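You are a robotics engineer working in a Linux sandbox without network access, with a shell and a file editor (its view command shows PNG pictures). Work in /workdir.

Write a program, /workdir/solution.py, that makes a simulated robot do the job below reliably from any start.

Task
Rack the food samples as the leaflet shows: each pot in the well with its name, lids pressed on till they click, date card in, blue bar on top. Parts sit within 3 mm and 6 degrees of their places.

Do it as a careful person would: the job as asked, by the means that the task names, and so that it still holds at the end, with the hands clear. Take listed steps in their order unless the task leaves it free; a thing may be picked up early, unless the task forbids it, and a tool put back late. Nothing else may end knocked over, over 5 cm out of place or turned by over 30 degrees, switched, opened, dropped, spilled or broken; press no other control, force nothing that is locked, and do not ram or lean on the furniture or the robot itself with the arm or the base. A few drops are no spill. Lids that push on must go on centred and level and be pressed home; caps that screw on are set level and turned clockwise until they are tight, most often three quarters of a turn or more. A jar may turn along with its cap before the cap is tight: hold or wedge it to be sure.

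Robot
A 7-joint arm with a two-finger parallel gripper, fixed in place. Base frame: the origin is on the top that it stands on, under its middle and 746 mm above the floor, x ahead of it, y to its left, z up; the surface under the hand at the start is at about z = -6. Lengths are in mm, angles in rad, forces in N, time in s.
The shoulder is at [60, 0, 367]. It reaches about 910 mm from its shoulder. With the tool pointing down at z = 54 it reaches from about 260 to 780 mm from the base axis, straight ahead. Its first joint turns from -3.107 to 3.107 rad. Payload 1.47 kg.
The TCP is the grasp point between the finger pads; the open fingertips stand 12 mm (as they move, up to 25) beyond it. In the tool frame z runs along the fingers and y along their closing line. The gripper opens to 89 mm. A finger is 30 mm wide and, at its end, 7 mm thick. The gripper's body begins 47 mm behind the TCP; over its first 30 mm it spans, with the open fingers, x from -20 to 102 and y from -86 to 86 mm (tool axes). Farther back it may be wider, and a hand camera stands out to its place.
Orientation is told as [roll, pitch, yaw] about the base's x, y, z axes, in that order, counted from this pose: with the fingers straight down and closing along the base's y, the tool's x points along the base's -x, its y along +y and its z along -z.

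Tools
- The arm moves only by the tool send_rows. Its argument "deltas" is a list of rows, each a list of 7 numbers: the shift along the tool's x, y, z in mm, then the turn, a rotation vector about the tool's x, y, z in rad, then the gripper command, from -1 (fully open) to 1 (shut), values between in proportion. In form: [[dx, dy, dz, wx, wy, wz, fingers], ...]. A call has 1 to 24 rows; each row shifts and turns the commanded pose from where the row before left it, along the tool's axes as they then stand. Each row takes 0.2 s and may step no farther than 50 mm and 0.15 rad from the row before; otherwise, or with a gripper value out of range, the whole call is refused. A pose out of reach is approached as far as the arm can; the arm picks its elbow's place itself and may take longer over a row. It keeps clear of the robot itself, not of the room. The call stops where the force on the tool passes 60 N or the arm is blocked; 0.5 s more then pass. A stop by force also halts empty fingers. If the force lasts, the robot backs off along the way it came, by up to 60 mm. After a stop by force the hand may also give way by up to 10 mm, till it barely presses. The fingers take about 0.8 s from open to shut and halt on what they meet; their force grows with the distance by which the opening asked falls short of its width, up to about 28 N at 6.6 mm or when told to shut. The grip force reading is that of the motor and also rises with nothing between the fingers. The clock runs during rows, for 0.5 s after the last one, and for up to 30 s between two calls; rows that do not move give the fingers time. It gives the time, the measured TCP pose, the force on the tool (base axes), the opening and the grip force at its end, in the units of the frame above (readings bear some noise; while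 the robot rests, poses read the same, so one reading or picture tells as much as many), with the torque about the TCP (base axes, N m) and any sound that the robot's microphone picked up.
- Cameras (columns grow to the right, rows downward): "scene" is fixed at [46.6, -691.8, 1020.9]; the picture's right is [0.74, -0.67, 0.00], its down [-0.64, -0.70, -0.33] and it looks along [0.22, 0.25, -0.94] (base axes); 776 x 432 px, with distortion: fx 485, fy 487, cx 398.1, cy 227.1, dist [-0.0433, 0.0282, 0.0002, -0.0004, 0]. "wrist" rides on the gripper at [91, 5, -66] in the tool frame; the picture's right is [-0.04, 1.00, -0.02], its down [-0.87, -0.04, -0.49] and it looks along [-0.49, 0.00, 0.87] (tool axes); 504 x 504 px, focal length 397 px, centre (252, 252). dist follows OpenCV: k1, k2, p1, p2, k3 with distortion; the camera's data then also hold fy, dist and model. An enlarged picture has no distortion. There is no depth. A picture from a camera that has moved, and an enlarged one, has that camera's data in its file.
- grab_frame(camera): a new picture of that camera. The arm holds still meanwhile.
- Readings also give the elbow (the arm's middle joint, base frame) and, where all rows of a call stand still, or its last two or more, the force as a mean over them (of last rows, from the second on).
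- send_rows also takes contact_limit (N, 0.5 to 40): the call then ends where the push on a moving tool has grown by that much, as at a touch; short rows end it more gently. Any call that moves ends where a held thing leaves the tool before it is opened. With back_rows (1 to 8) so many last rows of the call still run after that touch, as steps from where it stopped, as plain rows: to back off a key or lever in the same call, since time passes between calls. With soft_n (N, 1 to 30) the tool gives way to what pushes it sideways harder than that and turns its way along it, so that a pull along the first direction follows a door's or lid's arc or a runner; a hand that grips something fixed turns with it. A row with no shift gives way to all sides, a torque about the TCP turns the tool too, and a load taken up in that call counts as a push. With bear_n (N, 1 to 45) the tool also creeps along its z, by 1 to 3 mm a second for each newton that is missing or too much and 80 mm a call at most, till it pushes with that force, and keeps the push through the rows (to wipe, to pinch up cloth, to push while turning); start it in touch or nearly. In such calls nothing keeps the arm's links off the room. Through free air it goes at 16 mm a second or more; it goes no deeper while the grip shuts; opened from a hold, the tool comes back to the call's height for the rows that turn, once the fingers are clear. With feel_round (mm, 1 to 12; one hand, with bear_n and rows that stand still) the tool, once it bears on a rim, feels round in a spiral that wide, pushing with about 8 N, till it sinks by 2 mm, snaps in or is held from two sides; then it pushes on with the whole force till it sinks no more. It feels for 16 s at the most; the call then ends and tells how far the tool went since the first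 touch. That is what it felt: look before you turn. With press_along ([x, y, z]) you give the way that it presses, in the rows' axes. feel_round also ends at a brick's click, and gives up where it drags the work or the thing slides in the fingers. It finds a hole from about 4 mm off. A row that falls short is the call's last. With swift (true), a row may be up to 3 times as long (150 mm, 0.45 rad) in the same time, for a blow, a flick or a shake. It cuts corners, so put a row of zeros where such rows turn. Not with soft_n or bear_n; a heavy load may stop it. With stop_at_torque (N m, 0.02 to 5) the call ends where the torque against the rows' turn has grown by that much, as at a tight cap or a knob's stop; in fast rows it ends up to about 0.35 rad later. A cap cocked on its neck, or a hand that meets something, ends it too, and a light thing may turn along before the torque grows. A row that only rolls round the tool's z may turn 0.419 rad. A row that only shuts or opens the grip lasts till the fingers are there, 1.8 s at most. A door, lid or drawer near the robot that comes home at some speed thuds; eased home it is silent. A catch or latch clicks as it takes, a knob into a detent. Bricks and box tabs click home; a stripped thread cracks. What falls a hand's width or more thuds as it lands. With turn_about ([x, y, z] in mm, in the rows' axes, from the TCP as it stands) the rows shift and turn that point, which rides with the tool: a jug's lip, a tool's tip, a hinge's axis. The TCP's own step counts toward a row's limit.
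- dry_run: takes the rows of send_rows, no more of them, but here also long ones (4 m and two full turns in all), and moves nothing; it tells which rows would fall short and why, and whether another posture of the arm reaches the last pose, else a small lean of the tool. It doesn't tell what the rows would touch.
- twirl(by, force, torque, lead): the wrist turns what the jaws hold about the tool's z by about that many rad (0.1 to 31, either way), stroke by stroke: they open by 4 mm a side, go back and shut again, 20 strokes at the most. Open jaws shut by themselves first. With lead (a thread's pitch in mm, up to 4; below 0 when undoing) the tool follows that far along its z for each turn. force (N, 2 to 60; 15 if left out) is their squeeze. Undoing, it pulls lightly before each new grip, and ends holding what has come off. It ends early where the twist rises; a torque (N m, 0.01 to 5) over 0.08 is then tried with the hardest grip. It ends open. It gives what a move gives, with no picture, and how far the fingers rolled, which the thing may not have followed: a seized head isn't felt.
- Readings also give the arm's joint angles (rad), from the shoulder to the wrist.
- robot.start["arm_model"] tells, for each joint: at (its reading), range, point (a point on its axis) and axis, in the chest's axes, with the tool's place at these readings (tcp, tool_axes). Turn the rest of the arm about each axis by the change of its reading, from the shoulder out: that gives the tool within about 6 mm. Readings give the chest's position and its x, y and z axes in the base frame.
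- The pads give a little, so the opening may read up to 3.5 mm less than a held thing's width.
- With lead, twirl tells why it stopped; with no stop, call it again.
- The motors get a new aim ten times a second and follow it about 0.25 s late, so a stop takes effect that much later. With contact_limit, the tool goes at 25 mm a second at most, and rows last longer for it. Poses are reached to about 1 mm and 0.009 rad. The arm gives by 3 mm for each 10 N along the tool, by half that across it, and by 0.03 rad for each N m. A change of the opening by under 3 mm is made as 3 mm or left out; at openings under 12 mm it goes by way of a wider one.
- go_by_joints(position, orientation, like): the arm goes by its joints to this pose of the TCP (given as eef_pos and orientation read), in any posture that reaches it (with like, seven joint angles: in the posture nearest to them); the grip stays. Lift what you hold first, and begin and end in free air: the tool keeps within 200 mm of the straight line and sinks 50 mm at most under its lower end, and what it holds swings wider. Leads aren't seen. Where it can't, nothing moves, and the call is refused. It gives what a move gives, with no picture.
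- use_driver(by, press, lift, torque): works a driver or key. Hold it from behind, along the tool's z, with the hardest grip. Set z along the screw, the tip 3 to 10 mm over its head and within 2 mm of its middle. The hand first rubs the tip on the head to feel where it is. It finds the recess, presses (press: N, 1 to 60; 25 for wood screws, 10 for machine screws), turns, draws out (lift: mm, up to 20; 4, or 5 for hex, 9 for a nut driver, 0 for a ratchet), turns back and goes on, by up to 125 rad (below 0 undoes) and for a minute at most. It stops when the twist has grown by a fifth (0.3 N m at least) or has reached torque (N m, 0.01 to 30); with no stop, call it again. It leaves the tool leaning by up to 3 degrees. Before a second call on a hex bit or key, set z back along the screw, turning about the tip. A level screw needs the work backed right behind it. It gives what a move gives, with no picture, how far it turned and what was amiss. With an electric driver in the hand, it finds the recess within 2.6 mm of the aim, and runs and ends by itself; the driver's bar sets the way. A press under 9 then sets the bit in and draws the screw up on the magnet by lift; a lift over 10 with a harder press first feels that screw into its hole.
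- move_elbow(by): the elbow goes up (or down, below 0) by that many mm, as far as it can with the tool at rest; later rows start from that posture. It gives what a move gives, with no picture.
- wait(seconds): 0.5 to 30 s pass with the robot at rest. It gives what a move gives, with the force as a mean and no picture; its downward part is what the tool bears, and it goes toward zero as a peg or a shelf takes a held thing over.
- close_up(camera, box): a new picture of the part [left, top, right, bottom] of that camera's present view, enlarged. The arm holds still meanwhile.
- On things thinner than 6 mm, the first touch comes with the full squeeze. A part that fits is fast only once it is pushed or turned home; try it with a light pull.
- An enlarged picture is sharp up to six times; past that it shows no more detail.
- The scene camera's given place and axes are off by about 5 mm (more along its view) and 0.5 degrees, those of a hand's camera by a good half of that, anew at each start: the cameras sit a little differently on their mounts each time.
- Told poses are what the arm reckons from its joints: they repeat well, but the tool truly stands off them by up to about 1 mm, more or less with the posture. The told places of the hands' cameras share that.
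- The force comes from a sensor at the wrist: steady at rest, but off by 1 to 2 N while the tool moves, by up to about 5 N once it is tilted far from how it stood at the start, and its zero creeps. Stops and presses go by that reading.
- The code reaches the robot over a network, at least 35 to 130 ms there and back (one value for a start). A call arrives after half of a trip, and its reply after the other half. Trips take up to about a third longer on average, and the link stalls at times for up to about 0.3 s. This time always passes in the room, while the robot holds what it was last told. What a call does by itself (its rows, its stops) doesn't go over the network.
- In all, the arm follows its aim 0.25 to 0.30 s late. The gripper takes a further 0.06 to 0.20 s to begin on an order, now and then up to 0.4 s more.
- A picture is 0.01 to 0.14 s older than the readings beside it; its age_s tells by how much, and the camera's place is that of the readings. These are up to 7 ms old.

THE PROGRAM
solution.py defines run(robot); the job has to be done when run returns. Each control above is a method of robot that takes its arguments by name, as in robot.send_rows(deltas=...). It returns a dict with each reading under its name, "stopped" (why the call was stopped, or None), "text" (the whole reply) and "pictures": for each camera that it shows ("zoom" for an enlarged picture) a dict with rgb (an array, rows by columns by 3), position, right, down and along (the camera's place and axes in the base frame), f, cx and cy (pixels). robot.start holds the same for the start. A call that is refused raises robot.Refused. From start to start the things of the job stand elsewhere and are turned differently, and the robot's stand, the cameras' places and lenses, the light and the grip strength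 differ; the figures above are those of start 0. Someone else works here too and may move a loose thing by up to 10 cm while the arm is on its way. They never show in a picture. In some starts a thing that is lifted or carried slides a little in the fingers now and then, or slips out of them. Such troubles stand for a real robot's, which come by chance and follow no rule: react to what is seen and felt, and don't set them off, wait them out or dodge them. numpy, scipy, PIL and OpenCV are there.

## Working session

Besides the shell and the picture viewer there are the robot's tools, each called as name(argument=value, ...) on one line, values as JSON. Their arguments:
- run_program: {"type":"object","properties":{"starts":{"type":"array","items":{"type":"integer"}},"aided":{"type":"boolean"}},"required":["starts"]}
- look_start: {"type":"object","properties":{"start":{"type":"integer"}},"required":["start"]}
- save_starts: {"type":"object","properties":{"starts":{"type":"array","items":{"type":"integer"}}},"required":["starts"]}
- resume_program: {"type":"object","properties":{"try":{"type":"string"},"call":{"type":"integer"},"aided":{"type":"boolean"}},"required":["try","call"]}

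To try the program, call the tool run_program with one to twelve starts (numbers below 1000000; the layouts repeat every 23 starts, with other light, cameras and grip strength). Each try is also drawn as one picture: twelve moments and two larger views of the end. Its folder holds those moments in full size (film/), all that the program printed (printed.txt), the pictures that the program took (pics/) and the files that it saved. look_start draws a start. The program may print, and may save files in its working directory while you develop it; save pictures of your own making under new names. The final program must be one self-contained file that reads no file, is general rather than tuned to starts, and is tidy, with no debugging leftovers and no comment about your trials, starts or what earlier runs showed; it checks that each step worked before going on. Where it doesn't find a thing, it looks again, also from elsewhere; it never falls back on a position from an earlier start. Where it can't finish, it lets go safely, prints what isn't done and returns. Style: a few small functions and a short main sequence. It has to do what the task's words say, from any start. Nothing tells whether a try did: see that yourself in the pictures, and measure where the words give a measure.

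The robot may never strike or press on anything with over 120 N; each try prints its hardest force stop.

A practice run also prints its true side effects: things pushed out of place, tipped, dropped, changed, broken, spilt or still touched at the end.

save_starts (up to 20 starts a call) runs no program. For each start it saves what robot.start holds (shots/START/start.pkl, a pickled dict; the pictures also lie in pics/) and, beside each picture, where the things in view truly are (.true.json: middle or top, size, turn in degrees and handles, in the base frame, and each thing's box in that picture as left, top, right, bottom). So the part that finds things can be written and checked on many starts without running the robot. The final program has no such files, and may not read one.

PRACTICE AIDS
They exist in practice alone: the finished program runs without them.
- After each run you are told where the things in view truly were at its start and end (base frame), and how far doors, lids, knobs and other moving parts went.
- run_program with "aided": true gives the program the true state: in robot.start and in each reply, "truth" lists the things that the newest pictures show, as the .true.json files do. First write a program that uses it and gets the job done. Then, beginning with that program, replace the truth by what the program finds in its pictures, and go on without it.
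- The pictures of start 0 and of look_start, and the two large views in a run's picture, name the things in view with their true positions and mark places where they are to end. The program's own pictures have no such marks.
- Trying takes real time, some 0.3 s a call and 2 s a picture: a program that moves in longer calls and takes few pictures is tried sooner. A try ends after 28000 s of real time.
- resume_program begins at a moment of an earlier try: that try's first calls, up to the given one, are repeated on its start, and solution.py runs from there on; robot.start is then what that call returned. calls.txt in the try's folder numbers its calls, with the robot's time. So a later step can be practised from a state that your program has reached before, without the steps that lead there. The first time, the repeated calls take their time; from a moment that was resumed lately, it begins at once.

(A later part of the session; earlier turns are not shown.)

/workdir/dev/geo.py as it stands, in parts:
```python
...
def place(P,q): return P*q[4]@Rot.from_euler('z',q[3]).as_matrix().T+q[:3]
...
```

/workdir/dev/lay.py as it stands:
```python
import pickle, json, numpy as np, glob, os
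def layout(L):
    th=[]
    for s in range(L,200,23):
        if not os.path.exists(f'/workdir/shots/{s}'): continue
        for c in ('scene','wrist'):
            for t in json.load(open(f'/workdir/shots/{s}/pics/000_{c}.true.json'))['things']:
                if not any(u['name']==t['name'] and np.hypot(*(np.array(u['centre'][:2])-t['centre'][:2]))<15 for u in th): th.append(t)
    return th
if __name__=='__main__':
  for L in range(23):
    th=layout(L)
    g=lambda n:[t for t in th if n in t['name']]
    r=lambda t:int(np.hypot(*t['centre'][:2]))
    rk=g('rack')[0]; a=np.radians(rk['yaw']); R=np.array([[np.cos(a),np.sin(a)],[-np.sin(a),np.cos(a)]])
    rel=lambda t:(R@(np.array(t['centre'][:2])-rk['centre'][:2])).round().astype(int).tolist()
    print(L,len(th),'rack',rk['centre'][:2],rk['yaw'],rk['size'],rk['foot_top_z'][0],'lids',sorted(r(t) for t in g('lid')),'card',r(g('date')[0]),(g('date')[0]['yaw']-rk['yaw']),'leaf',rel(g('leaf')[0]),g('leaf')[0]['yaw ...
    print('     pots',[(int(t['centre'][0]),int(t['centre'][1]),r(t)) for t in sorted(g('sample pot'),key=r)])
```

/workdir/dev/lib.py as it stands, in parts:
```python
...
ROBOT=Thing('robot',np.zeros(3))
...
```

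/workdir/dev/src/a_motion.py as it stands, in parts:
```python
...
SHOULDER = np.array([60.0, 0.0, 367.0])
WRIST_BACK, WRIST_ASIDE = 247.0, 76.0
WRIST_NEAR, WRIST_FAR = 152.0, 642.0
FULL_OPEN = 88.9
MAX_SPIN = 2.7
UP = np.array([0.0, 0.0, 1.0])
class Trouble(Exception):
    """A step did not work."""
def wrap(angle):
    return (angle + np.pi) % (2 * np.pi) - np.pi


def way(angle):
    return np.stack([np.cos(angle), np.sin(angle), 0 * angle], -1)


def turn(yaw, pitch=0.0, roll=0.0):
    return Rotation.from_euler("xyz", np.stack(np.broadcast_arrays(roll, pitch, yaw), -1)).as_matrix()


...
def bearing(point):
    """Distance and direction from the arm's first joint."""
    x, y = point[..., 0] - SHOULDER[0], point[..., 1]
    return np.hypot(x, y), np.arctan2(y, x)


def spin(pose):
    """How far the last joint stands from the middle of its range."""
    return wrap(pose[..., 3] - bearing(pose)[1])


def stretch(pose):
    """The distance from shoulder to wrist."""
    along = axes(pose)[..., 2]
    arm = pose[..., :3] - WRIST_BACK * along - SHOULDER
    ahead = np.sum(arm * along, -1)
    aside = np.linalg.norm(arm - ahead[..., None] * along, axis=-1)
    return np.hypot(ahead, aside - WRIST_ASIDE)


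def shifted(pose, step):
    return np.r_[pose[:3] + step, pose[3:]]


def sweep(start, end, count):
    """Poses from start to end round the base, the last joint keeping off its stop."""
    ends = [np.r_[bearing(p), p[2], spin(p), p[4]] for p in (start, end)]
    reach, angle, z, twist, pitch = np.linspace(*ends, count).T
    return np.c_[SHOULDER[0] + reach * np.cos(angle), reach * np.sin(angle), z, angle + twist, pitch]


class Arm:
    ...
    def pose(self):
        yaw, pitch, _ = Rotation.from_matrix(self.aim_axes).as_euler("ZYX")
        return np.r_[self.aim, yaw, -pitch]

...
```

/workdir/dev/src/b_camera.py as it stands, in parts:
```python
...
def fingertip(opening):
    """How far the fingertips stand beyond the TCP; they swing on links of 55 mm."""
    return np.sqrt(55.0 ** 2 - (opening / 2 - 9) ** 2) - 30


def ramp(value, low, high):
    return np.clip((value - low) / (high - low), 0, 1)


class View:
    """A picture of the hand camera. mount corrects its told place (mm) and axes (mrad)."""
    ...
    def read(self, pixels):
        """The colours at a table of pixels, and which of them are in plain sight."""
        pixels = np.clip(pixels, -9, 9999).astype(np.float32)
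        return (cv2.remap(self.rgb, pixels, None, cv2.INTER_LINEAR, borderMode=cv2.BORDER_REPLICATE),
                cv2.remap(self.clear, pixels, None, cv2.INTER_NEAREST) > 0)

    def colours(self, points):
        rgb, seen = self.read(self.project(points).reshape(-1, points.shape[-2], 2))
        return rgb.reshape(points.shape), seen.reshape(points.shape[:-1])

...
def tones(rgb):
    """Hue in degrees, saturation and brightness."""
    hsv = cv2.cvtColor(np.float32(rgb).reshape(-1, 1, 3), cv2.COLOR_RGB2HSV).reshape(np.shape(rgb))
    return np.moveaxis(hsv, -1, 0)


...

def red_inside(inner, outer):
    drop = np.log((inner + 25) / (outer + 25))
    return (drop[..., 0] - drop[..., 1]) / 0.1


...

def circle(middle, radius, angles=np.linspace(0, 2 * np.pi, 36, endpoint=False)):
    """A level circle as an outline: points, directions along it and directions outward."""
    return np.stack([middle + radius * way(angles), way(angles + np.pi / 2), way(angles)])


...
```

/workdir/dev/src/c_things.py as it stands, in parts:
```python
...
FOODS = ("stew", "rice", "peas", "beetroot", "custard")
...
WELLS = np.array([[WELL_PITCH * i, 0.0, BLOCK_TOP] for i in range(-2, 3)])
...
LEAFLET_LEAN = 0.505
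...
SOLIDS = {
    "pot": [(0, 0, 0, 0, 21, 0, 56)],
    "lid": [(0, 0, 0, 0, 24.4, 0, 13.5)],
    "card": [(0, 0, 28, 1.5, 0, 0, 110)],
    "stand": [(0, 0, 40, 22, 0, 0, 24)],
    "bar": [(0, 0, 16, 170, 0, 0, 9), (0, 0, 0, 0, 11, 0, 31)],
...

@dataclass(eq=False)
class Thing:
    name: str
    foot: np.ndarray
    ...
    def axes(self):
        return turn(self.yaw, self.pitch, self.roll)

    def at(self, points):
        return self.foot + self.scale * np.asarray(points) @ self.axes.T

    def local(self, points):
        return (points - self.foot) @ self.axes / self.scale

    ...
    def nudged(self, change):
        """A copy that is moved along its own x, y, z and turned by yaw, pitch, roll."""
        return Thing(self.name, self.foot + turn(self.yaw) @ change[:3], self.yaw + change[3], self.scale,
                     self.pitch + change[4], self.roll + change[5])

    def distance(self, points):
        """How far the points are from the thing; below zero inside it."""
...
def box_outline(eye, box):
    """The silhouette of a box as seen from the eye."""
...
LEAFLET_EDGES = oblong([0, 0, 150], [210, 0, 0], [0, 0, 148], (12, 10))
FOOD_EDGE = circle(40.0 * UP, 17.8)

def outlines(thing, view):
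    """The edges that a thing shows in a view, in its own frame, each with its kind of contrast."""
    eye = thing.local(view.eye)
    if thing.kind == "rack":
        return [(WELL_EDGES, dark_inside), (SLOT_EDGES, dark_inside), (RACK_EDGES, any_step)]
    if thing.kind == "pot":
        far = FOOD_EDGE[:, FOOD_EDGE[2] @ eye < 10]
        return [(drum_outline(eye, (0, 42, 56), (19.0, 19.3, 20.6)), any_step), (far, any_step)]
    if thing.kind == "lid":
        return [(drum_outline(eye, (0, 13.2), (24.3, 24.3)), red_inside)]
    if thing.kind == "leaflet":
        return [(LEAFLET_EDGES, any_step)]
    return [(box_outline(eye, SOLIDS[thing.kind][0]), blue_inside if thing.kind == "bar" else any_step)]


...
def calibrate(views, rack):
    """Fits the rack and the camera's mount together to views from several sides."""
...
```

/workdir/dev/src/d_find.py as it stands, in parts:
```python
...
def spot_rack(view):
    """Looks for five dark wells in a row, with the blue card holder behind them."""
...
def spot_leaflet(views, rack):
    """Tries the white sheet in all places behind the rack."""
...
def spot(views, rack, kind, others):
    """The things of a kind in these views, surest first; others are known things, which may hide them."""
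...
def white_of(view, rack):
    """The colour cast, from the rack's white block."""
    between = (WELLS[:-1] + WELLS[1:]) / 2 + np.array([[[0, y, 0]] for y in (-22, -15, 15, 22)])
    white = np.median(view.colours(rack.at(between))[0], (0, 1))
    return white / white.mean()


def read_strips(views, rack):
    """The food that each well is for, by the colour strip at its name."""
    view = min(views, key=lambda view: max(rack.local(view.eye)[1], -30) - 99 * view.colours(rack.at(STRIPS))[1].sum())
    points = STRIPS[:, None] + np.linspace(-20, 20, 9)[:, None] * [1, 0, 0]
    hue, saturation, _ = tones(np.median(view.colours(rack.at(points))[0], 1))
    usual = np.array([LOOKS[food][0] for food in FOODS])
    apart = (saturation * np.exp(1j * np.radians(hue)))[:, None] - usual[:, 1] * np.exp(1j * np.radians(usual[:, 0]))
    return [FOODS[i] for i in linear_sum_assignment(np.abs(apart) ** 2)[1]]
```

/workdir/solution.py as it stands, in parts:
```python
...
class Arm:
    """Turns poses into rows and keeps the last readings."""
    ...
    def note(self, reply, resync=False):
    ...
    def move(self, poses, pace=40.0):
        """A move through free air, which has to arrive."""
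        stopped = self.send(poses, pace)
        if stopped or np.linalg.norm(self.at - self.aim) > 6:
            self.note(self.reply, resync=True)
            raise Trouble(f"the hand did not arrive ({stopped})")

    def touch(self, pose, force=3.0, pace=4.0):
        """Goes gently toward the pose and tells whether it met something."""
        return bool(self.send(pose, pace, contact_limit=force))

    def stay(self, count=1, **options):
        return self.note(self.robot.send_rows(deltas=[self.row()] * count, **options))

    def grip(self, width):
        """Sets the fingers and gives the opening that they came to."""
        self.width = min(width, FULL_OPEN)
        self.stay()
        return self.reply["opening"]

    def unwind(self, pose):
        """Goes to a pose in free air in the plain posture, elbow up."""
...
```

```bash
cd /workdir/dev && python3 - <<'E'
s=open('src/a_motion.py').read()
s=s.replace('WRIST_NEAR, WRIST_FAR = 152.0, 642.0','WRIST_NEAR, WRIST_FAR = 165.0, 644.0')
s=s.replace('''def stretch(pose):
    """The distance from shoulder to wrist."""
    along = axes(pose)[..., 2]
    arm = pose[..., :3] - WRIST_BACK * along - SHOULDER
''','''def wrist(pose):
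    return pose[..., :3] - WRIST_BACK * axes(pose)[..., 2]


def stretch(pose):
    """The distance from the shoulder to the end of the forearm."""
    along, arm = axes(pose)[..., 2], wrist(pose) - SHOULDER
''')
s=s.replace('''def shifted(pose, step):
    return np.r_[pose[:3] + step, pose[3:]]
''','''def shifted(pose, step):
    return pose + step @ np.eye(3, 5)


def backed(pose, distance):
    return shifted(pose, -distance * axes(pose)[..., 2])
''')
s=s.replace('''        yaw, pitch, _ = Rotation.from_matrix(self.aim_axes).as_euler("ZYX")
        return np.r_[self.aim, yaw, -pitch]''','''        yaw, pitch, _ = Rotation.from_matrix(self.axes).as_euler("ZYX")
        return np.r_[self.at, yaw, -pitch]''')
s=s.replace('''    return Rotation.from_euler("xyz", np.stack(np.broadcast_arrays(roll, pitch, yaw), -1)).as_matrix()''','''    angles = np.stack(np.broadcast_arrays(roll, pitch, yaw), -1)
    return Rotation.from_euler("xyz", angles.reshape(-1, 3)).as_matrix().reshape(*angles.shape, 3)''')
open('src/a_motion.py','w').write(s)

s=open('src/b_camera.py').read()
a=s.index('def red_inside'); b=s.index('def circle')
s=s[:a]+'''def tinted(*weights):
    """A contrast for things whose red, green and blue stand out from the ground with these weights."""
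    return lambda inner, outer: np.log((inner + 25) / (outer + 25)) @ weights


'''+s[b:]
open('src/b_camera.py','w').write(s)

s=open('src/c_things.py').read()
s=s.replace('circle(40.0 * UP, 17.8)','circle(40.3 * UP, 18.3)').replace('(0, 42, 56), (19.0, 19.3, 20.6)','(1, 42, 55.8), (19.6, 19.6, 20.3)')
s=s.replace('red_inside','tinted(10, -10, 0)')
s=s.replace('''    return [(box_outline(eye, SOLIDS[thing.kind][0]), blue_inside if thing.kind == "bar" else any_step)]''','''    contrast = {"bar": tinted(-10, 0, 10), "stand": tinted(35, -35, 0), "card": any_step}[thing.kind]
    return [(box_outline(eye, SOLIDS[thing.kind][0]), contrast)]''')
s=s.replace('''

@dataclass''','''# How a thing is held: its width, the height of the grip on it, and how far the fingertips reach below that.
GRIPS = {"pot": (42.0, 49.5, 19.0), "lid": (48.7, 8.0, 5.5), "card": (3.0, 94.0, 18.0), "bar": (22.0, 21.0, 8.5)}


@dataclass''')
s=s.replace('''        """A copy that is moved along its own x, y, z and turned by yaw, pitch, roll."""
        return Thing(self.name, self.foot + turn(self.yaw) @ change[:3], self.yaw + change[3], self.scale,
                     self.pitch + change[4], self.roll + change[5])''','''        """A copy that is moved along its own x, y, z and turned by yaw, pitch (about its grip) and roll."""
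        yaw, pitch, roll = np.add([self.yaw, self.pitch, self.roll], change[3:])
        foot = self.foot + turn(self.yaw) @ change[:3]
        if change[4]:
            foot += (turn(yaw, self.pitch) - turn(yaw, pitch))[:, 2] * GRIPS[self.kind][1] * self.scale
        return Thing(self.name, foot, yaw, self.scale, pitch, roll)''')
open('src/c_things.py','w').write(s)
E
cat > src/e_plan.py <<'E'


# ---------------------------------------------------------------- choosing poses and ways
# A load is a thing in the hand's frame: origin at the TCP, x toward the camera, z against the fingers.

HEADINGS = np.linspace(-np.pi, np.pi, 24, endpoint=False)
PITCHES = np.arange(-8, 12) / 10
BARRED = 1000.0
HOVER = 70.0


def hand_frame(pose):
    return turn(pose[..., 3], -pose[..., 4])


def in_room(load, pose):
    return Thing(load.name, pose[:3] + hand_frame(pose) @ load.foot, pose[3] + load.yaw, load.scale, load.pitch - pose[4])


def in_hand(thing, pose):
    return Thing(thing.name, (thing.foot - pose[:3]) @ hand_frame(pose), wrap(thing.yaw - pose[3]), thing.scale,
                 thing.pitch + pose[4])


def grip_on(thing, pitch):
    """The load that an upright thing makes when the fingers take it with this pitch."""
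    width, height, depth = thing.scale * np.array(GRIPS[thing.kind])
    corner = 0.0
    if thing.kind in ("lid", "bar"):
        corner = np.clip(-30 * pitch, -9, 9)
        depth = (depth - (15 - abs(corner)) * abs(np.sin(pitch))) / np.cos(pitch)
    foot = [corner, 0, depth - fingertip(width)] - height * turn(0.0, pitch)[:, 2]
    return Thing(thing.name, foot, 0.0, thing.scale, pitch)


def poses_for(load, foot, yaws):
    """The poses that hold a load upright on a spot, one for each yaw."""
    poses = np.stack(np.broadcast_arrays(*foot, yaws - load.yaw, load.pitch), -1)
    return shifted(poses, -hand_frame(poses) @ load.foot)


def balls(width, load):
    """Balls (x, y, z, radius) that cover the hand and its load."""
    y, tip = width / 2, -fingertip(width)
    side = [(x, y + 4, tip + 4, 4) for x in (-12, 0, 12)] + [(x, y + 7, tip + 22, 7) for x in (-9, 9)]
    side += [(0, y + 15, tip + 45, 16), (0, y + 24, 66, 20), (0, 25, 105, 38), (0, 10, 160, 55), (0, 0, 230, 65),
             (84, 30, 70, 22), (84, 8, 70, 22), (60, 10, 115, 40)]
    parts = [side, np.multiply(side, [1, -1, 1, 1])]
    if load:
        _, _, length, breadth, corner, bottom, top = SOLIDS[load.kind][0]
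        lines = [np.linspace(-half, half, 3 + int(half / 8)) for half in (length + 0.8 * corner, breadth + 0.8 * corner)]
        parts.append(load.at(list(product(*lines, (bottom, top)))) @ np.eye(3, 4))
    return np.vstack(parts)


def clearance(poses, things, width, load=None):
    """The least gap between the hand and the things, for each pose."""
    cover = balls(width, load)
    middles = poses[..., None, :3] + cover[:, :3] @ hand_frame(poses).swapaxes(-1, -2)
    return np.min([(thing.distance(middles) - cover[:, 3]).min(-1) for thing in things], 0)


def strain(poses):
    """How awkward poses are for the arm."""
    reach, twist = stretch(poses), np.abs(spin(poses))
    radius, angle = bearing(wrist(poses))
    barred = (reach < WRIST_NEAR) | (reach > WRIST_FAR) | (twist > MAX_SPIN) | (radius < 190)
    return (BARRED * barred + 6 * ramp(reach, 250, WRIST_NEAR) ** 2 + 4 * ramp(reach, 625, WRIST_FAR)
            + 3 * ramp(radius, 290, 190) + 8 * ramp(angle, 1.85, 2.2) + 2 * (twist / MAX_SPIN) ** 3)


def effort(poses, things, width):
    """The cost of working at poses: strain, and crowding there and on the way in."""
    steps = np.stack([backed(poses, distance) for distance in (0, HOVER / 2, HOVER)])
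    gap = clearance(steps, things, width).min(0)
    return strain(steps).max(0) + 5 * ramp(gap, 25, 0) ** 2 + 20 * ramp(gap, 2, -4) + BARRED * (gap < -4)


def easiest(poses, things, width):
    costs = effort(poses, things, width)
    return costs.min(), poses[np.argmin(costs)]


def jaws_for(thing, spare):
    return thing.scale * GRIPS[thing.kind][0] + 2 * spare


def seat_pose(load, seat, things, flips):
    return easiest(poses_for(load, seat.foot, seat.yaw + np.pi * np.array(flips)), things, jaws_for(load, 5))


def plan_grasp(thing, seat, things):
    """The best load and pose to take a thing with, and its pose at the seat: None if it needs a new grip first."""
    options = []
    for pitch, flip in product(PITCHES, (0, 1)):
        load = grip_on(thing, pitch)
        yaws = HEADINGS if thing.kind in ("pot", "lid") else np.array([thing.yaw + np.pi * flip])
        taking, grasp = easiest(poses_for(load, thing.foot, yaws), things, jaws_for(thing, 11))
        seating, pose = seat_pose(load, seat, things, [flip])
        options.append((taking, seating + 12 * abs(pitch), load, grasp, pose))
    detour = min(option[1] for option in options) + (4 if thing.kind in ("pot", "lid") else BARRED)
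    options += [(taking, detour + 3 * abs(load.pitch), load, grasp, None) for taking, _, load, grasp, _ in options]
    taking, seating, load, grasp, pose = min(options, key=lambda option: option[0] + option[1])
    if taking + seating >= BARRED:
        raise Trouble(f"no way to take the {thing.name}")
    return load, grasp, pose


def free_spot(near, things):
    """A roomy place in easy reach; it lies between things that stand on the table, and so on the table."""
    feet = [near] + [thing.foot for thing in things]
    spots = np.vstack([np.linspace(a, b, 9)[1:-1] for a, b in combinations(feet, 2)])
    spots[:, 2] = near[2]
    room = np.min([thing.distance(spots) for thing in things], 0)
    poses = np.c_[spots + 40 * UP, bearing(spots)[1], 0 * room]
    awkward = 3 * strain(poses) + 3 * ramp(stretch(poses), 540, 620)
    return spots[np.argmin(awkward + 10 * ramp(room, 90, 30) + np.linalg.norm(spots - near, axis=1) / 150)]


def route(start, goal, things, width, load):
    """Poses from start to goal, raised wherever the hand or its load would come near a thing."""
    stride, margin = (20.0, 14.0) if load else (38.0, 35.0)
    steps = np.abs(np.diff(sweep(start, goal, 30), axis=0))
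    count = 2 + int(max(np.linalg.norm(steps[:, :3], axis=1).sum(), 280 * np.hypot(*steps[:, 3:].T).sum()) / stride)
    path, lifts, index = sweep(start, goal, count), np.arange(0.0, 300.0, 10.0), np.arange(count)
    if not load and count > 4:
        path[:, 2] = np.maximum(path[:, 2], 130)
    gaps = clearance(shifted(path[:, None], lifts[:, None] * UP), things, width, load)
    wanted = np.minimum(gaps[0, 0] + 0.25 * stride * index, gaps[-1, 0] + 0.25 * stride * index[::-1])
    wanted = np.minimum(np.minimum(wanted, margin), gaps.max(1)) - 0.5
    need = lifts[np.argmax(gaps >= wanted[:, None], 1)]
    path[:, 2] += np.max(need - stride * np.maximum(np.abs(index - index[:, None]) - 1, 0), 1)
    beyond_reach = np.minimum(np.maximum(stretch(path) - 632, 0), 10 * np.minimum(index, index[::-1]))
    path[:, :3] -= beyond_reach[:, None] * way(bearing(path)[1])
    return np.vstack([path, goal])
E
cat > t_plan.py <<'E'
from lib import *
from lay import layout
def scene(L):
    th=layout(L); g=lambda n:[t for t in th if n in t['name']]
    rk=g('rack')[0]; s=rk['size'][0]/344; z=rk['foot_top_z'][0]
    mk=lambda n,t,dy=0:Thing(n,np.r_[t['centre'][:2],z],np.radians(t.get('yaw',0))+dy,s)
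    rack=mk('rack',rk).nudged([0,2,0,0,0,0]); lf=mk('leaflet',g('leaf')[0]).nudged([0,-97*s,0,0,0,-LEAFLET_LEAN])
    pots=[mk(f,g(f)[0]) for f in FOODS if g(f)]; lids=[mk('lid',t) for t in g('lid')][:5]
    st=mk('stand',g('stand')[0]); card=mk('card',g('stand')[0]).nudged([0,0,4,0,0,0]); bar=mk('bar',g('bar')[0]); bar.yaw=rack.yaw+np.pi/2+wrap(2*(bar.yaw-rack.yaw))/2
    return rack,[ROBOT,rack,lf,st]+pots+lids+[card,bar]
if __name__=='__main__':
  for L in range(23):
    rack,things=scene(L); out=[]; n=0; t0=time.time()
    for t in things[4:]:
        if t.kind=='pot': p=WELLS[FOODS.index(t.name)]-23*UP
        elif t.kind=='lid': p=WELLS[n]+23*UP; n+=1
        else: p={'card':[0,45,10],'bar':[0,0,69]}[t.kind]
        seat=Thing(t.name,rack.at(p),rack.yaw+(np.pi/2 if t.kind=='bar' else 0),rack.scale)
        things.remove(t)
        try:
            load,gr,po=plan_grasp(t,seat,things); e=effort(gr[None],things,jaws_for(t,11))[0]; e2=0 if po is None else strain(po)
            if load.pitch or e>3 or e2>3: out.append(f"{t.name[:4]} r{bearing(gr)[0]:.0f} p{load.pitch} sp{spin(gr):.1f} st{stretch(gr):.0f} gap{clearance(gr,things,jaws_for(t,11)):.0f} e{e:.0f}"+(' RE' if po is None else f' >{stretch(po):.0f}'))
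        except Trouble as x: out.append(str(x).upper())
        things.append(seat)
    print(L,round(time.time()-t0,1),' | '.join(out))
E
python3 t_plan.py; python3 -c "
import pickle
s=pickle.load(open('/workdir/shots/0/start.pkl','rb')); m=s['arm_model']; print([j['range'] for j in m['joints']] if 'joints' in m else m)"
```

```text
0 2.0 stew r327 p-0.1 sp-0.1 st283 gap26 e0 >229 | rice r169 p-0.8 sp1.2 st250 gap17 e1 RE | lid r434 p-0.1 sp0.3 st393 gap25 e0 >224 | lid r812 p0.8 sp0.1 st624 gap63 e0 RE | lid r728 p0.2 sp-0.1 st616 gap180 e0 >385
1 2.0 rice r414 p0.5 sp1.0 st310 gap53 e0 RE | peas r284 p-0.1 sp0.0 st242 gap29 e0 >372 | beet r276 p-0.1 sp0.1 st235 gap49 e0 >412 | lid r704 p0.1 sp-0.0 st614 gap92 e0 >377 | lid r718 p0.1 sp-0.1 st628 gap152 e1 >418
2 2.0 stew r157 p-0.8 sp-0.6 st281 gap7 e3 RE | beet r253 p-0.1 sp0.1 st212 gap27 e2 >434 | cust r176 p-0.5 sp0.1 st237 gap38 e0 RE | lid r770 p0.4 sp-0.1 st622 gap101 e0 RE | lid r776 p0.4 sp-0.1 st627 gap46 e0 >333
3 2.0 rice r268 p-0.1 sp-0.5 st225 gap22 e1 >312 | peas r228 p-0.3 sp-0.0 st237 gap52 e0 >407 | cust r179 p-0.6 sp-0.7 st249 gap22 e0 RE | lid r726 p0.2 sp0.0 st614 gap25 e0 >352
4 2.1 stew r181 p-0.5 sp-0.2 st239 gap26 e0 RE | lid r767 p0.4 sp0.1 st618 gap58 e0 >269 | lid r724 p0.2 sp0.0 st611 gap45 e0 >339
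5 2.0 rice r239 p-0.2 sp-0.0 st220 gap32 e1 >380 | cust r256 p-0.1 sp0.0 st214 gap21 e2 >508 | lid r817 p0.9 sp0.0 st627 gap27 e0 RE | lid r730 p0.2 sp-0.1 st617 gap70 e0 >356 | bar r415 p0.1 sp1.1 st339 gap20 e0 >371
6 2.0 stew r377 p-0.3 sp-1.3 st332 gap38 e0 >210 | rice r419 p-0.1 sp0.0 st372 gap41 e0 >215 | beet r129 p-0.7 sp-0.1 st242 gap23 e0 RE | lid r449 p-0.4 sp0.5 st473 gap24 e0 >223 | lid r485 p-0.1 sp0.1 st443 gap29 e0 >211 | lid r265 p-0.2 sp1.1 st233 gap25 e1 >321 | bar r213 p0.4 sp-2.1 st219 gap29 e2 >307
7 2.0 
8 2.0 peas r223 p-0.3 sp-0.5 st224 gap23 e1 >413 | cust r185 p-0.5 sp0.1 st245 gap54 e0 RE | lid r719 p0.2 sp0.9 st622 gap27 e0 >254 | lid r751 p0.3 sp0.0 st618 gap50 e0 >334 | lid r735 p0.2 sp0.1 st622 gap56 e0 >402
9 2.0 rice r280 p-0.1 sp0.1 st239 gap48 e0 >314 | lid r768 p0.4 sp-0.0 st620 gap60 e0 >315
10 2.0 stew r275 p-0.1 sp-0.1 st234 gap42 e0 >310 | beet r162 p-0.6 sp0.0 st250 gap33 e0 RE | lid r734 p0.2 sp-0.7 st632 gap13 e3 >250 | lid r708 p0.1 sp0.1 st617 gap67 e0 >412 | lid r755 p0.3 sp-0.1 st623 gap113 e0 >424
11 1.9 rice r173 p-0.5 sp0.1 st234 gap41 e0 RE | lid r709 p0.1 sp-0.1 st619 gap32 e0 >357 | lid r701 p0.1 sp-0.1 st611 gap60 e0 >409
12 1.9 stew r282 p-0.1 sp0.0 st239 gap27 e0 >285 | beet r255 p-0.1 sp-0.0 st213 gap69 e2 >375 | lid r701 p0.1 sp-0.0 st609 gap165 e0 >342
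{'at': [-1.5043, -0.21555, 0.08692, 2.53212, 0.02531, 0.82414, 1.70466], 'range': [[-3.05433, 3.05433], [-2.02458, 2.05949], [-3.05433, 3.05433], [-0.05236, 3.15905], [-3.05433, 3.05433], [-1.65806, 3.10669], [-3.05433, 3.05433]], 'point': [[60.0, 0.0, 0.0], [60.0, 0.0, 0.0], [55.8, 62.5, 286.3], [63.8, 11.9, 297.4], [106.4, -289.2, 121.8], [106.4, -289.2, 121.8], [116.6, -364.5, 24.8]], 'axis': [[0.0, 0.0, 1.0], [0.9978, 0.0664, 0.0], [-0.0142, 0.2135, 0.9768], [0.9884, 0.1507, -0.0186], [0.0982, -0.7276, -0.679], [0.991, 0.1338, 0.0], [0.0, -0.0002, -1.0]], 'slides': [False, False, False, False, False, False, False], 'tcp': [116.6, -364.6, -125.0], 'tool_axes': [[-1.0, -0.0003, 0.0], [-0.0003, 1.0, -0.0002], [0.0, -0.0002, -1.0]]}Traceback (most recent call last):
  File "/workdir/dev/t_plan.py", line 13, in <module>
    rack,things=scene(L); out=[]; n=0; t0=time.time()
                ~~~~~^^^
  File "/workdir/dev/t_plan.py", line 9, in scene
    st=mk('stand',g('stand')[0]); card=mk('card',g('stand')[0]).nudged([0,0,4,0,0,0]); bar=mk('bar',g('bar')[0]); bar.yaw=rack.yaw+np.pi/2+wrap(2*(bar.yaw-rack.yaw))/2
                  ~~~~~~~~~~^^^
IndexError: list index out of range
```

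```bash
cd /workdir/dev && sed -i "s/g('stand')\[0\]/(g('stand')+g('date'))[0]/g; s/for L in range(23):/for L in map(int,sys.argv[1:]):/" t_plan.py && sed -i 's/seating + 12 \* abs(pitch), load/seating + 10 * abs(pitch) + bool(pitch), load/' src/e_plan.py && python3 t_plan.py 6 13 14 15 16 17 18 19 20 21 22
```

```text
6 2.0 stew r377 p-0.4 sp-1.3 st344 gap32 e0 >228 | beet r129 p-0.7 sp-0.1 st242 gap23 e0 RE | lid r449 p-0.4 sp0.5 st473 gap24 e0 >223 | lid r484 p-0.2 sp0.1 st466 gap27 e0 >227 | lid r265 p-0.2 sp1.1 st233 gap25 e1 >321 | bar r213 p0.4 sp-2.1 st219 gap29 e2 >307
13 2.0 beet r199 p-0.4 sp-0.3 st231 gap29 e0 RE | cust r190 p-0.5 sp-0.0 st250 gap44 e0 RE | lid r767 p0.4 sp0.0 st619 gap74 e0 >269 | lid r787 p0.5 sp0.1 st625 gap28 e0 RE
14 1.9 peas r259 p-0.1 sp-0.1 st218 gap101 e1 >340 | beet r158 p-0.6 sp-0.3 st244 gap19 e0 RE | lid r716 p0.1 sp-0.0 st625 gap138 e0 >346
15 1.9 beet r844 p0.9 sp0.0 st643 gap41 e4 RE | cust r804 p0.6 sp0.1 st622 gap44 e0 RE | lid r273 p-0.1 sp-0.1 st239 gap36 e0 >535
16 1.9 rice r256 p-0.2 sp0.0 st238 gap23 e0 >403 | lid r793 p0.6 sp-0.2 st620 gap24 e0 RE | lid r789 p0.5 sp-0.0 st626 gap125 e0 RE | card r713 p0.1 sp-0.7 st619 gap58 e0 >423
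17 1.9 stew r275 p-0.1 sp0.1 st235 gap39 e0 >287 | rice r156 p-0.6 sp-0.1 st245 gap37 e0 RE | peas r211 p-0.4 sp-0.4 st241 gap28 e0 RE | lid r761 p0.3 sp-0.0 st630 gap63 e1 >266
18 1.9 peas r795 p0.5 sp-0.1 st625 gap79 e0 RE | lid r105 p-0.7 sp-0.1 st230 gap18 e2 RE | bar r279 p0.0 sp-1.1 st219 gap12 e4 >343
19 1.9 stew r300 p-0.2 sp0.0 st281 gap94 e0 >232 | peas r225 p-0.3 sp0.0 st234 gap29 e0 >364 | cust r144 p-0.8 sp0.8 st259 gap17 e1 RE | lid r754 p0.3 sp0.1 st623 gap65 e0 >247 | lid r741 p0.2 sp-0.1 st630 gap17 e2 >256
20 1.9 stew r202 p-0.4 sp-0.4 st230 gap11 e2 RE | rice r149 p0.8 sp2.2 st250 gap26 e1 RE | lid r765 p0.4 sp0.5 st625 gap27 e0 RE
21 1.9 peas r209 p-0.4 sp-0.5 st235 gap21 e0 RE | beet r100 p-0.8 sp-0.2 st240 gap13 e2 RE | lid r714 p0.1 sp-0.1 st623 gap82 e0 >350
22 1.9 stew r767 p0.4 sp-0.0 st613 gap62 e0 RE | beet r782 p0.5 sp-0.1 st613 gap29 e0 RE | NO WAY TO TAKE THE CUSTARD | lid r219 p-0.3 sp0.0 st237 gap62 e0 >519 | lid r249 p0.2 sp-2.3 st228 gap29 e2 >353 | lid r199 p-0.4 sp0.0 st243 gap60 e0 >428
```

```bash
cd /workdir/dev && python3 - <<'E'
s=open('src/e_plan.py').read()
s=s.replace('''/ np.cos(pitch)
    foot =''','''/ np.cos(pitch)
    else:
        depth *= max(np.cos(pitch) ** 2, 0.4)
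    foot =''')
open('src/e_plan.py','w').write(s)
E
python3 t_plan.py 15 22
cat > src/f_bench.py <<'E'


# ---------------------------------------------------------------- the robot at its table


class Bench:
    """The arm, its camera, and what is known of the things on the table."""

    def __init__(self, robot):
        self.arm, self.mount, self.white = Arm(robot), np.zeros(6), 1.0
        self.things, self.rack, self.load = [Thing("robot", np.zeros(3))], None, None
        camera = robot.start["pictures"]["wrist"]
        self.eye, self.gaze = np.array([camera["position"] - self.arm.at, camera["along"]]) @ self.arm.axes

    def named(self, *names):
        return [thing for thing in self.things if thing.name in names]

    def besides(self, thing):
        return [other for other in self.things if other is not thing]

    def look(self):
        self.arm.stay()
        picture = self.arm.robot.grab_frame(camera="wrist")["pictures"]["wrist"]
        return View(dict(picture, tcp=self.arm.at), self.arm.axes, self.arm.reply["opening"], self.mount, self.white)

    def sight(self, point, distance, heading, pitch):
        """The pose that puts a point in the middle of the picture."""
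        pose = np.r_[point, heading, pitch]
        return shifted(pose, -axes(pose) @ (self.eye + distance * self.gaze))

    def look_down(self, point, height):
        """A view of a point from as straight above as is easy for the arm."""
        radius, angle = np.clip(bearing(point), [230, -2.3], [800, 1.8])
        aside = radius - np.clip(radius, 440, 700)
        pitch = np.arctan2(-self.gaze[0], self.gaze[2]) + np.arctan2(aside, height)
        self.go(self.sight(SHOULDER * [1, 1, 0] + radius * way(angle), np.hypot(height, aside), angle, pitch))
        return self.look()

    def go(self, goal):
        """Moves to a pose clear of all things; close to the robot's stand it goes straight out and in."""
        stops = [self.arm.pose, goal]
        if np.linalg.norm((goal - stops[0])[:2]) > 40:
            stops[1:1] = [shifted(pose, (260 - bearing(pose)[0]) * way(bearing(pose)[1]))
                          for pose in stops if bearing(pose)[0] < 220]
        self.arm.move(np.vstack([route(start, end, self.things, self.arm.reply["opening"], self.load)
                                 for start, end in zip(stops, stops[1:])]), 48.0)

    def ease_elbow(self):
        """Brings an elbow that has drifted aside back up."""
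        if abs(self.arm.reply["joint angles"][2]) > 0.8:
            angle = np.clip(bearing(self.arm.pose)[1], -1.6, 1.6)
            pose = np.r_[SHOULDER + 470 * way(angle), angle, 0.0]
            self.go(pose)
            self.arm.unwind(pose)


def find_rack(bench):
    """Finds and measures the rack, and reads which food each well is for."""
    bench.arm.move(shifted(bench.arm.pose, (380 - bench.arm.at[2]) * UP))
    start = bearing(bench.arm.pose)[1]
    for angle in sorted(np.arange(-2.0, 1.9, 0.4), key=lambda angle: abs(angle - 0.7 * start)):
        rack = spot_rack(bench.look_down(SHOULDER + 480 * way(angle), 700))
        if rack is None:
            continue
        middle = rack.at(WELLS[2])
        views = [bench.look_down(middle, 650), bench.look_down(middle, 450)]
        for twist in (-2.1, -0.7, 0.7, 2.1):
            bench.go(bench.sight(middle, 300, bearing(middle)[1] + twist, 0.0))
            views.append(bench.look())
        rack, mount, match = calibrate(views, rack)
        if match > 0.85:
            bench.rack, bench.mount, bench.white = rack, mount, white_of(views[1], rack)
            bench.things.append(rack)
            return read_strips(views, rack, bench.white)
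    raise Trouble("the rack was not found")


def overview(bench, shift=0.0):
    """Views from above all round the rack."""
    places = [(0, -150), (-330, -130), (-330, 130), (0, 170), (300, 130), (300, -150)]
    return [bench.look_down(bench.rack.at([x * (1 + shift), y * (1 + shift), 0]), 600) for x, y in places]


def survey(bench):
    """Notes where the leaflet and the loose things are."""
    wanted = [*FOODS, *["lid"] * 5, "stand", "bar"]
    for shift in (0.0, 0.5, -0.4):
        views = overview(bench, shift)
        if not bench.named("leaflet"):
            bench.things.append(spot_leaflet(views, bench.rack))
        for kind in ("lid", "bar", "pot", "stand"):
            for thing in spot(views, bench.rack, kind, bench.things):
                if thing.name in wanted:
                    wanted.remove(thing.name)
                    bench.things.append(thing)
        if not wanted:
            bench.things.append(card_in(*bench.named("stand"), bench.rack))
            return
    raise Trouble("not found: " + ", ".join(wanted))


def card_in(stand, rack):
    """The card in its stand, its print toward the rack's front."""
    return Thing("card", stand.at([0, 0, 3.85]), rack.yaw + wrap(2 * (stand.yaw - rack.yaw)) / 2, stand.scale)
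E
cat > src/g_task.py <<'E'


# ---------------------------------------------------------------- taking and placing

# Where a thing ends on the rack: the height of its foot, and the height at which it first meets its seat.
SEATS = {"pot": (11.0, BLOCK_TOP), "lid": (57.0, 67.0), "card": (10.0, SLOT[2]), "bar": (69.0, 89.0)}
ON_TABLE = {"pot": (8, 8, 0, 0, 0, 0), "lid": (8, 8, 0, 0, 0, 0), "stand": (8, 8, 0, 0.2, 0, 0),
            "bar": (8, 8, 0, 0.1, 0, 0), "rack": (3, 3, 0, 0.02, 0, 0)}
TRIES = 6


def settle(thing, found):
    thing.foot, thing.yaw, thing.pitch, thing.roll = found.foot, found.yaw, found.pitch, found.roll


def recognise(bench, thing, view):
    """Measures a thing in a view: at its known place, or else wherever it shows. None if it does not."""
    fixed = bench.named("robot", "rack", "leaflet") + [other for other in bench.besides(thing) if other.kind == thing.kind]
    guesses = [other for other in spot([view], bench.rack, thing.kind, fixed) if other.name == thing.name]
    for guess, least in [(guess, 0.45) for guess in guesses[:1]] + [(thing, 0.6)]:
        found, match = refine(guess, [view], ON_TABLE[thing.kind])
        if match > least:
            return found
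    return None


def search(bench, thing):
    """Looks for a thing that is not where it was: from above its place, then all round."""
    for views in (lambda: [bench.look_down(thing.foot, 480)], lambda: overview(bench), lambda: overview(bench, 0.5)):
        for view in views():
            found = recognise(bench, thing, view)
            if found:
                return found
    raise Trouble(f"the {thing.name} was not found")


def measure_card(stand, rack, view):
    tries = [refine(card_in(stand, rack).nudged([0, 0, 0, 0, 0, lean]), [view], (1.5, 1, 0, 0.02, 0, 0.03), (3, 2, 1.2))
             for lean in (-0.055, 0.055)]
    return max(tries, key=lambda pair: pair[1])[0]


def approach(bench, thing, seat):
    """Comes over a thing and measures it there, till it lies as expected. Gives the load and the grasp."""
    marker = bench.named("stand")[0] if thing.kind == "card" else thing
    bench.arm.grip(jaws_for(thing, 11))
    for _ in range(TRIES):
        load, grasp, onward = plan_grasp(thing, seat, bench.besides(thing))
        bench.go(backed(grasp, HOVER))
        view, before = bench.look(), marker.foot
        found = recognise(bench, marker, view)
        settle(marker, found or search(bench, marker))
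        if thing.kind == "card":
            settle(thing, card_in(marker, bench.rack))
        if found and np.linalg.norm(marker.foot - before) < 8:
            heading = grasp[3] if thing.kind in ("pot", "lid") else grasp[3] + wrap(2 * (thing.yaw - grasp[3])) / 2
            return load, poses_for(load, thing.foot, heading), onward
    raise Trouble(f"the {thing.name} could not be measured")


def take(bench, thing, load, grasp):
    """Closes the fingers on a thing and lifts it off its place."""
    arm = bench.arm
    arm.move(backed(grasp, HOVER - 10))
    if arm.touch(grasp, 8.0, 5.0) and np.linalg.norm(arm.at - grasp[:3]) > 2.5:
        raise Trouble(f"the fingers met something at the {thing.name}")
    width = jaws_for(thing, 0)
    if not max(width - 4, 0.2) < arm.grip(0.0) < width + 3:
        raise Trouble(f"the {thing.name} is not between the fingers")
    bench.load = load
    bench.things.remove(thing)
    arm.move(shifted(grasp, (30 if thing.kind == "card" else 8) * UP), 8.0)


def check_load(bench, view):
    """Measures how the load now sits in the fingers."""
    if bench.arm.reply["opening"] < max(jaws_for(bench.load, -4), 0.2):
        raise Trouble(f"the {bench.load.name} has slipped out")
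    pose = bench.arm.pose
    held = in_room(bench.load, pose)
    leeway = (1.0, 0.7, 4.0, 0.05 * (held.kind == "bar"), 0.08, 0)
    tries = [refine(held.nudged([0, 0, -slide, 0, tilt, 0]), [view], leeway, (3, 2, 1))
             for slide, tilt in product((0, 6, 12), (0, -0.15, 0.15))]
    found, match = max(tries, key=lambda pair: pair[1] - 0.01 * np.linalg.norm(pair[0].foot - held.foot))
    if match > 0.4:
        bench.load = in_hand(found, pose)


def lower(bench, pose, slack):
    """Lowers the load till it rests, and tells how far it stays above the pose."""
    bench.arm.touch(shifted(pose, -slack * UP), 4.0, 2.5)
    return bench.arm.at[2] - pose[2]


def release(bench):
    """Opens the fingers and draws them back. Gives the thing as it was left."""
    thing, pose = in_room(bench.load, bench.arm.pose), bench.arm.pose
    bench.arm.grip(jaws_for(thing, 6))
    bench.load = None
    bench.things.append(thing)
    bench.arm.move(shifted(pose, 45 * UP), 15.0)
    return thing


def set_down(bench):
    """Stands the load on a free spot of the table."""
    spot_ = free_spot(np.r_[bench.arm.at[:2], bench.rack.foot[2]], bench.things)
    heading = easiest(poses_for(bench.load, spot_, HEADINGS), bench.things, jaws_for(bench.load, 6))[1][3]
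    bench.go(poses_for(bench.load, spot_ + 18 * UP, heading))
    check_load(bench, bench.look())
    bench.go(poses_for(bench.load, spot_ + 8 * UP, heading))
    lower(bench, poses_for(bench.load, spot_, heading), 6)
    thing = release(bench)
    thing.foot[2], thing.pitch = spot_[2], 0.0
    return thing


def insert(bench, seat, heading):
    """Brings the load over its seat on the rack, lines it up by sight and lowers it home."""
    arm, rack = bench.arm, bench.rack
    rise = rack.scale * np.diff(SEATS[seat.kind])[0]
    yaw = heading + wrap(2 * (seat.yaw - heading)) / 2
    for _ in range(3):
        bench.go(poses_for(bench.load, seat.foot + (rise + 18) * UP, yaw))
        view = bench.look()
        check_load(bench, view)
        refine(rack, [view], ON_TABLE["rack"], (3, 1.5))
        pose = poses_for(bench.load, seat.foot, yaw)
        arm.move(shifted(pose, (rise + 6) * UP), 10.0)
        if lower(bench, pose, 10) > rise / 2:
            arm.stay(3, bear_n=6, feel_round=4, press_along=(-UP @ arm.axes).tolist())
        if arm.at[2] - pose[2] < min(rise / 2, 6):
            return
        arm.move(shifted(arm.pose, (pose[2] + rise + 18 - arm.at[2]) * UP), 10.0)
    raise Trouble(f"the {seat.name} did not go in")


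def recover(bench):
    """Frees the hand after a mishap. Gives what it held, where that should now be."""
    arm = bench.arm
    if bench.load and arm.reply["opening"] > max(jaws_for(bench.load, -4), 0.2):
        return set_down(bench)
    lost = bench.load and release(bench)
    if lost:
        lost.foot[2], lost.pitch = bench.rack.foot[2], 0.0
    arm.grip(max(arm.width, arm.reply["opening"] + 10))
    arm.move(backed(arm.pose, 40), 15.0)
    return lost


def bring(bench, thing, place):
    """Puts a thing at its place (x, y on the rack), trying again after a mishap. Gives it as it sits there."""
    for _ in range(TRIES):
        seat = Thing(thing.name, bench.rack.at([*place[:2], SEATS[thing.kind][0]]),
                     bench.rack.yaw + np.pi / 2 * (thing.kind == "bar"), thing.scale)
        try:
            bench.ease_elbow()
            load, grasp, onward = approach(bench, thing, seat)
            take(bench, thing, load, grasp)
            if onward is None:
                thing = set_down(bench)
                continue
            insert(bench, seat, onward[3])
            thing = release(bench)
            refine(seat, [bench.look()], (2, 2, 2, 0, 0, 0), (3, 2, 1.2))
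            return thing
        except Trouble as trouble:
            print("trying again:", trouble)
            thing = recover(bench) or thing
    raise Trouble(f"the {thing.name} is not in its place")


def press(bench, lid):
    """Presses a lid home with the shut fingers."""
    arm, top = bench.arm, lid.at([0, 0, 13.5])
    tips = [Thing("lid", -fingertip(0.0) * UP - [15 * np.sign(pitch), 0, 0], pitch=pitch) for pitch in PITCHES[4:13]]
    poses = np.vstack([poses_for(tip, top, HEADINGS) for tip in tips])
    pose = poses[np.argmin(effort(poses, bench.besides(lid), 0.0) + 15 * np.abs(poses[:, 4]) + 3 * (poses[:, 4] != 0))]
    arm.grip(0.0)
    arm.sounds = ""
    for _ in range(3):
        bench.go(shifted(pose, 20 * UP))
        arm.move(shifted(pose, 3 * UP), 10.0)
        arm.stay(12, bear_n=45, press_along=(-UP @ arm.axes).tolist())
        arm.note(arm.reply, resync=True)
        arm.move(shifted(pose, 30 * UP), 10.0)
        if "snap" in arm.sounds:
            return
    raise Trouble("a lid did not click")


def run(robot):
    bench, left = Bench(robot), ["pots", "lids", "date card", "bar"]
    try:
        foods = find_rack(bench)
        survey(bench)
        pots = [bring(bench, *bench.named(food), well) for food, well in zip(foods, WELLS)]
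        left.remove("pots")
        for lid, pot in zip(bench.named("lid"), pots):
            press(bench, bring(bench, lid, bench.rack.local(pot.foot)))
        left.remove("lids")
        bring(bench, *bench.named("card"), SLOT)
        left.remove("date card")
        bring(bench, *bench.named("bar"), WELLS[2])
        bench.look_down(bench.rack.foot, 450)
    except Trouble as trouble:
        print(f"Stopped: {trouble}. Not done: {', '.join(left)}.")
E
python3 - <<'E'
s=open('/workdir/dev/src/d_find.py').read()
s=s.replace('def read_strips(views, rack):','def read_strips(views, rack, white):').replace("tones(np.median(view.colours(rack.at(points))[0], 1))","tones(np.median(view.colours(rack.at(points))[0], 1) / white)")
open('/workdir/dev/src/d_find.py','w').write(s)
E
cat > dbg.py <<'E'


# ======== DEV ONLY
import pickle, sys as _sys, time as _time, traceback
np.set_printoptions(suppress=True, precision=2, linewidth=220)
_log = open('log.txt', 'w'); _S = dict(truth=[], pics=[], known=[], n=0, bench=None)
def L(*a):
    print(*a, file=_log); _log.flush()
def _f(a, n=1): return str(np.round(np.asarray(a, float), n).tolist()).replace(', ', ' ')
_KEY = {'card': 'date', 'rack': 'rack', 'stand': 'stand', 'bar': 'bar', 'lid': 'lid', 'leaflet': 'leaf'}
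def _err(t):
    c = t.at([0, -2, 44.4] if t.kind == 'rack' else [0, 0, max(b[6] for b in SOLIDS[t.kind]) / 2])
    ts = [u for u in _S['truth'] if _KEY.get(t.name, t.name) in u['name']]
    if not ts: return '-'
    u = min(ts, key=lambda u: np.linalg.norm(c - u['centre']))
    return f"err{_f((c - u['centre']) @ turn(t.yaw))} tilt {np.degrees(t.pitch):.1f}/{np.degrees(t.roll):.1f} true {u.get('tilt')}" + (f" dyaw {np.degrees(wrap(4 * (t.yaw - np.radians(u['yaw']))) / 4):.1f}" if t.kind not in ('pot', 'lid') else '')
class _Robot:
    def __init__(s, r): s.r = r; s.start = r.start; s.Refused = r.Refused
    def __getattr__(s, name):
        def call(**k):
            r = getattr(s.r, name)(**k); _S['n'] += 1
            if name == 'grab_frame':
                _S['truth'] = r.get('truth', [])
                for t in _S['truth']:
                    old = [u for u in _S['known'] if u['name'] == t['name']]
                    o = min(old, key=lambda u: np.linalg.norm(np.subtract(u['centre'], t['centre'])), default=None)
                    d = o and np.linalg.norm(np.subtract(o['centre'], t['centre']))
                    if o is None or ('lid' in t['name'] and d > 4): _S['known'].append(dict(t))
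                    else:
                        if d > 3: L('      moved', t['name'], o['centre'], t['centre'], 'tilt', t.get('tilt'))
                        o.update(t)
            elif 'eef_pos' in r:
                o = {a: b for a, b in k.items() if a in ('contact_limit', 'bear_n', 'feel_round', 'soft_n')}
                L(f"    #{_S['n']} {name[:4]} {len(k.get('deltas', []))} {o or ''} t{r['time']:.0f} {_f(r['eef_pos'])} {_f(r['orientation'], 2)} F{_f(r['ft_force'], 0)} w{r['opening']} q{_f(r['joint angles'])}", r.get('heard') or '', ('STOP ' + r['stopped'][:170]) if r['stopped'] else '')
            return r
        return call
def _wrap(name, post=None):
    fn = globals()[name]
    def inner(*a, **k):
        L(name, *[x.name for x in a if isinstance(x, Thing)])
        if name in ('check_load', 'recognise') and _S['pics']: _S['pics'][-1]['tag'] = name
        try: out = fn(*a, **k)
        except Trouble as e:
            L('!! TROUBLE in', name, e); raise
        if post: post(out, *a)
        return out
    globals()[name] = inner
for _n in ('search', 'approach', 'take', 'release', 'set_down', 'insert', 'recover', 'bring', 'press'): _wrap(_n)
_wrap('survey', lambda o, b: L('  ', [(t.name, _f(t.foot[:2], 0), round(float(getattr(t, 'score', 0)), 2)) for t in b.things]))
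_wrap('calibrate', lambda o, *a: L('  cal', _err(o[0]), round(o[0].scale, 3), _f(o[1]), round(o[2], 2)))
_wrap('recognise', lambda o, *a: L('  ->', o and _err(o)))
_wrap('lower', lambda o, *a: L('  -> above', round(o, 1)))
_wrap('plan_grasp', lambda o, *a: L('  ->', _f(o[1], 2), 'stretch', round(stretch(o[1])), 'spin', round(spin(o[1]), 1), 'regrasp' if o[2] is None else ''))
_wrap('check_load', lambda o, b, *a: L('  -> load', b.load.name, _f(b.load.foot), _err(in_room(b.load, b.arm.pose))))
_refine = refine
def refine(thing, views, *a, **k):
    o = _refine(thing, views, *a, **k)
    L('      refine', thing.name, 'd', _f(thing.local(o[0].foot)), f'm {o[1]:.2f}', _err(o[0]))
    return o
_look = Bench.look
def _look2(b):
    v = _look(b); cp = lambda t: t and dict(name=t.name, foot=t.foot.copy(), yaw=t.yaw, scale=t.scale, pitch=t.pitch, roll=t.roll)
    p = dict(v.picture, at=b.arm.at, axes=b.arm.axes, pose=b.arm.pose, opening=b.arm.reply['opening'], truth=_S['truth'], mount=b.mount, white=b.white, load=cp(b.load), things=[cp(t) for t in b.things], tag=_sys._getframe(1).f_code.co_name, call=_S['n'])
    p['png'] = cv2.imencode('.png', p.pop('rgb'))[1]; _S['pics'].append(p); L(f"    look {len(_S['pics']) - 1} #{_S['n']}")
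    return v
Bench.look = _look2
_run = run
def run(robot):
    t0 = _time.process_time()
    try: _run(_Robot(robot))
    except Exception: L(traceback.format_exc()); print(traceback.format_exc()[-600:])
    L('cpu', _time.process_time() - t0); pickle.dump(_S['pics'], open('looks.pkl', 'wb'))
E
cat > mk.sh <<'E'
#!/bin/sh
# mk.sh [final] : builds solution.py (with the debug wrapper unless "final")
cd /workdir/dev
if [ "$1" = final ]; then cat src/*.py | grep -v '# DEV$' > ../solution.py; else cat src/*.py dbg.py > ../solution.py; fi
python3 -m py_compile ../solution.py && wc -l ../solution.py
E
chmod +x mk.sh; ./mk.sh; grep -h -A0 -E "^(25|35|45|more|up) " ../runs/009_start3/printed.txt | cut -c1-300
```

```text
15 2.0 beet r835 p0.9 sp0.0 st632 gap38 e2 RE | cust r801 p0.6 sp0.1 st618 gap44 e0 RE | lid r273 p-0.1 sp-0.1 st239 gap36 e0 >535
22 2.0 stew r766 p0.4 sp-0.0 st611 gap62 e0 >489 | beet r781 p0.4 sp-0.1 st626 gap40 e0 >322 | cust r834 p1.0 sp-0.4 st636 gap5 e6 RE | lid r219 p-0.3 sp0.0 st237 gap62 e0 >519 | lid r249 p0.2 sp-2.3 st228 gap29 e2 >353 | lid r199 p-0.4 sp0.0 st243 gap60 e0 >428
1134 ../solution.py
25 [459.9, -107.2, 90.7] [-8.9, 3.3, 25.0] 14.4  {}
35 [461.5, -106.8, 90.2] [-9.9, 4.2, 35.1] 13.2  {}
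45 [461.6, -107.2, 89.0] [-13.3, 5.4, 44.8] 13.6  {'heard': 'snap'}
more [461.7, -107.2, 88.9] [-15.1, 5.8, 49.6] 13.6  {}
more [462.1, -107.6, 85.2] [-13.5, 2.8, 44.6] 30.8  {}
up [457.4, -106.2, 133.0] [0.1, 0.5, 0.1] 14.0 in row 3: the held thing left the tool; th {}
```

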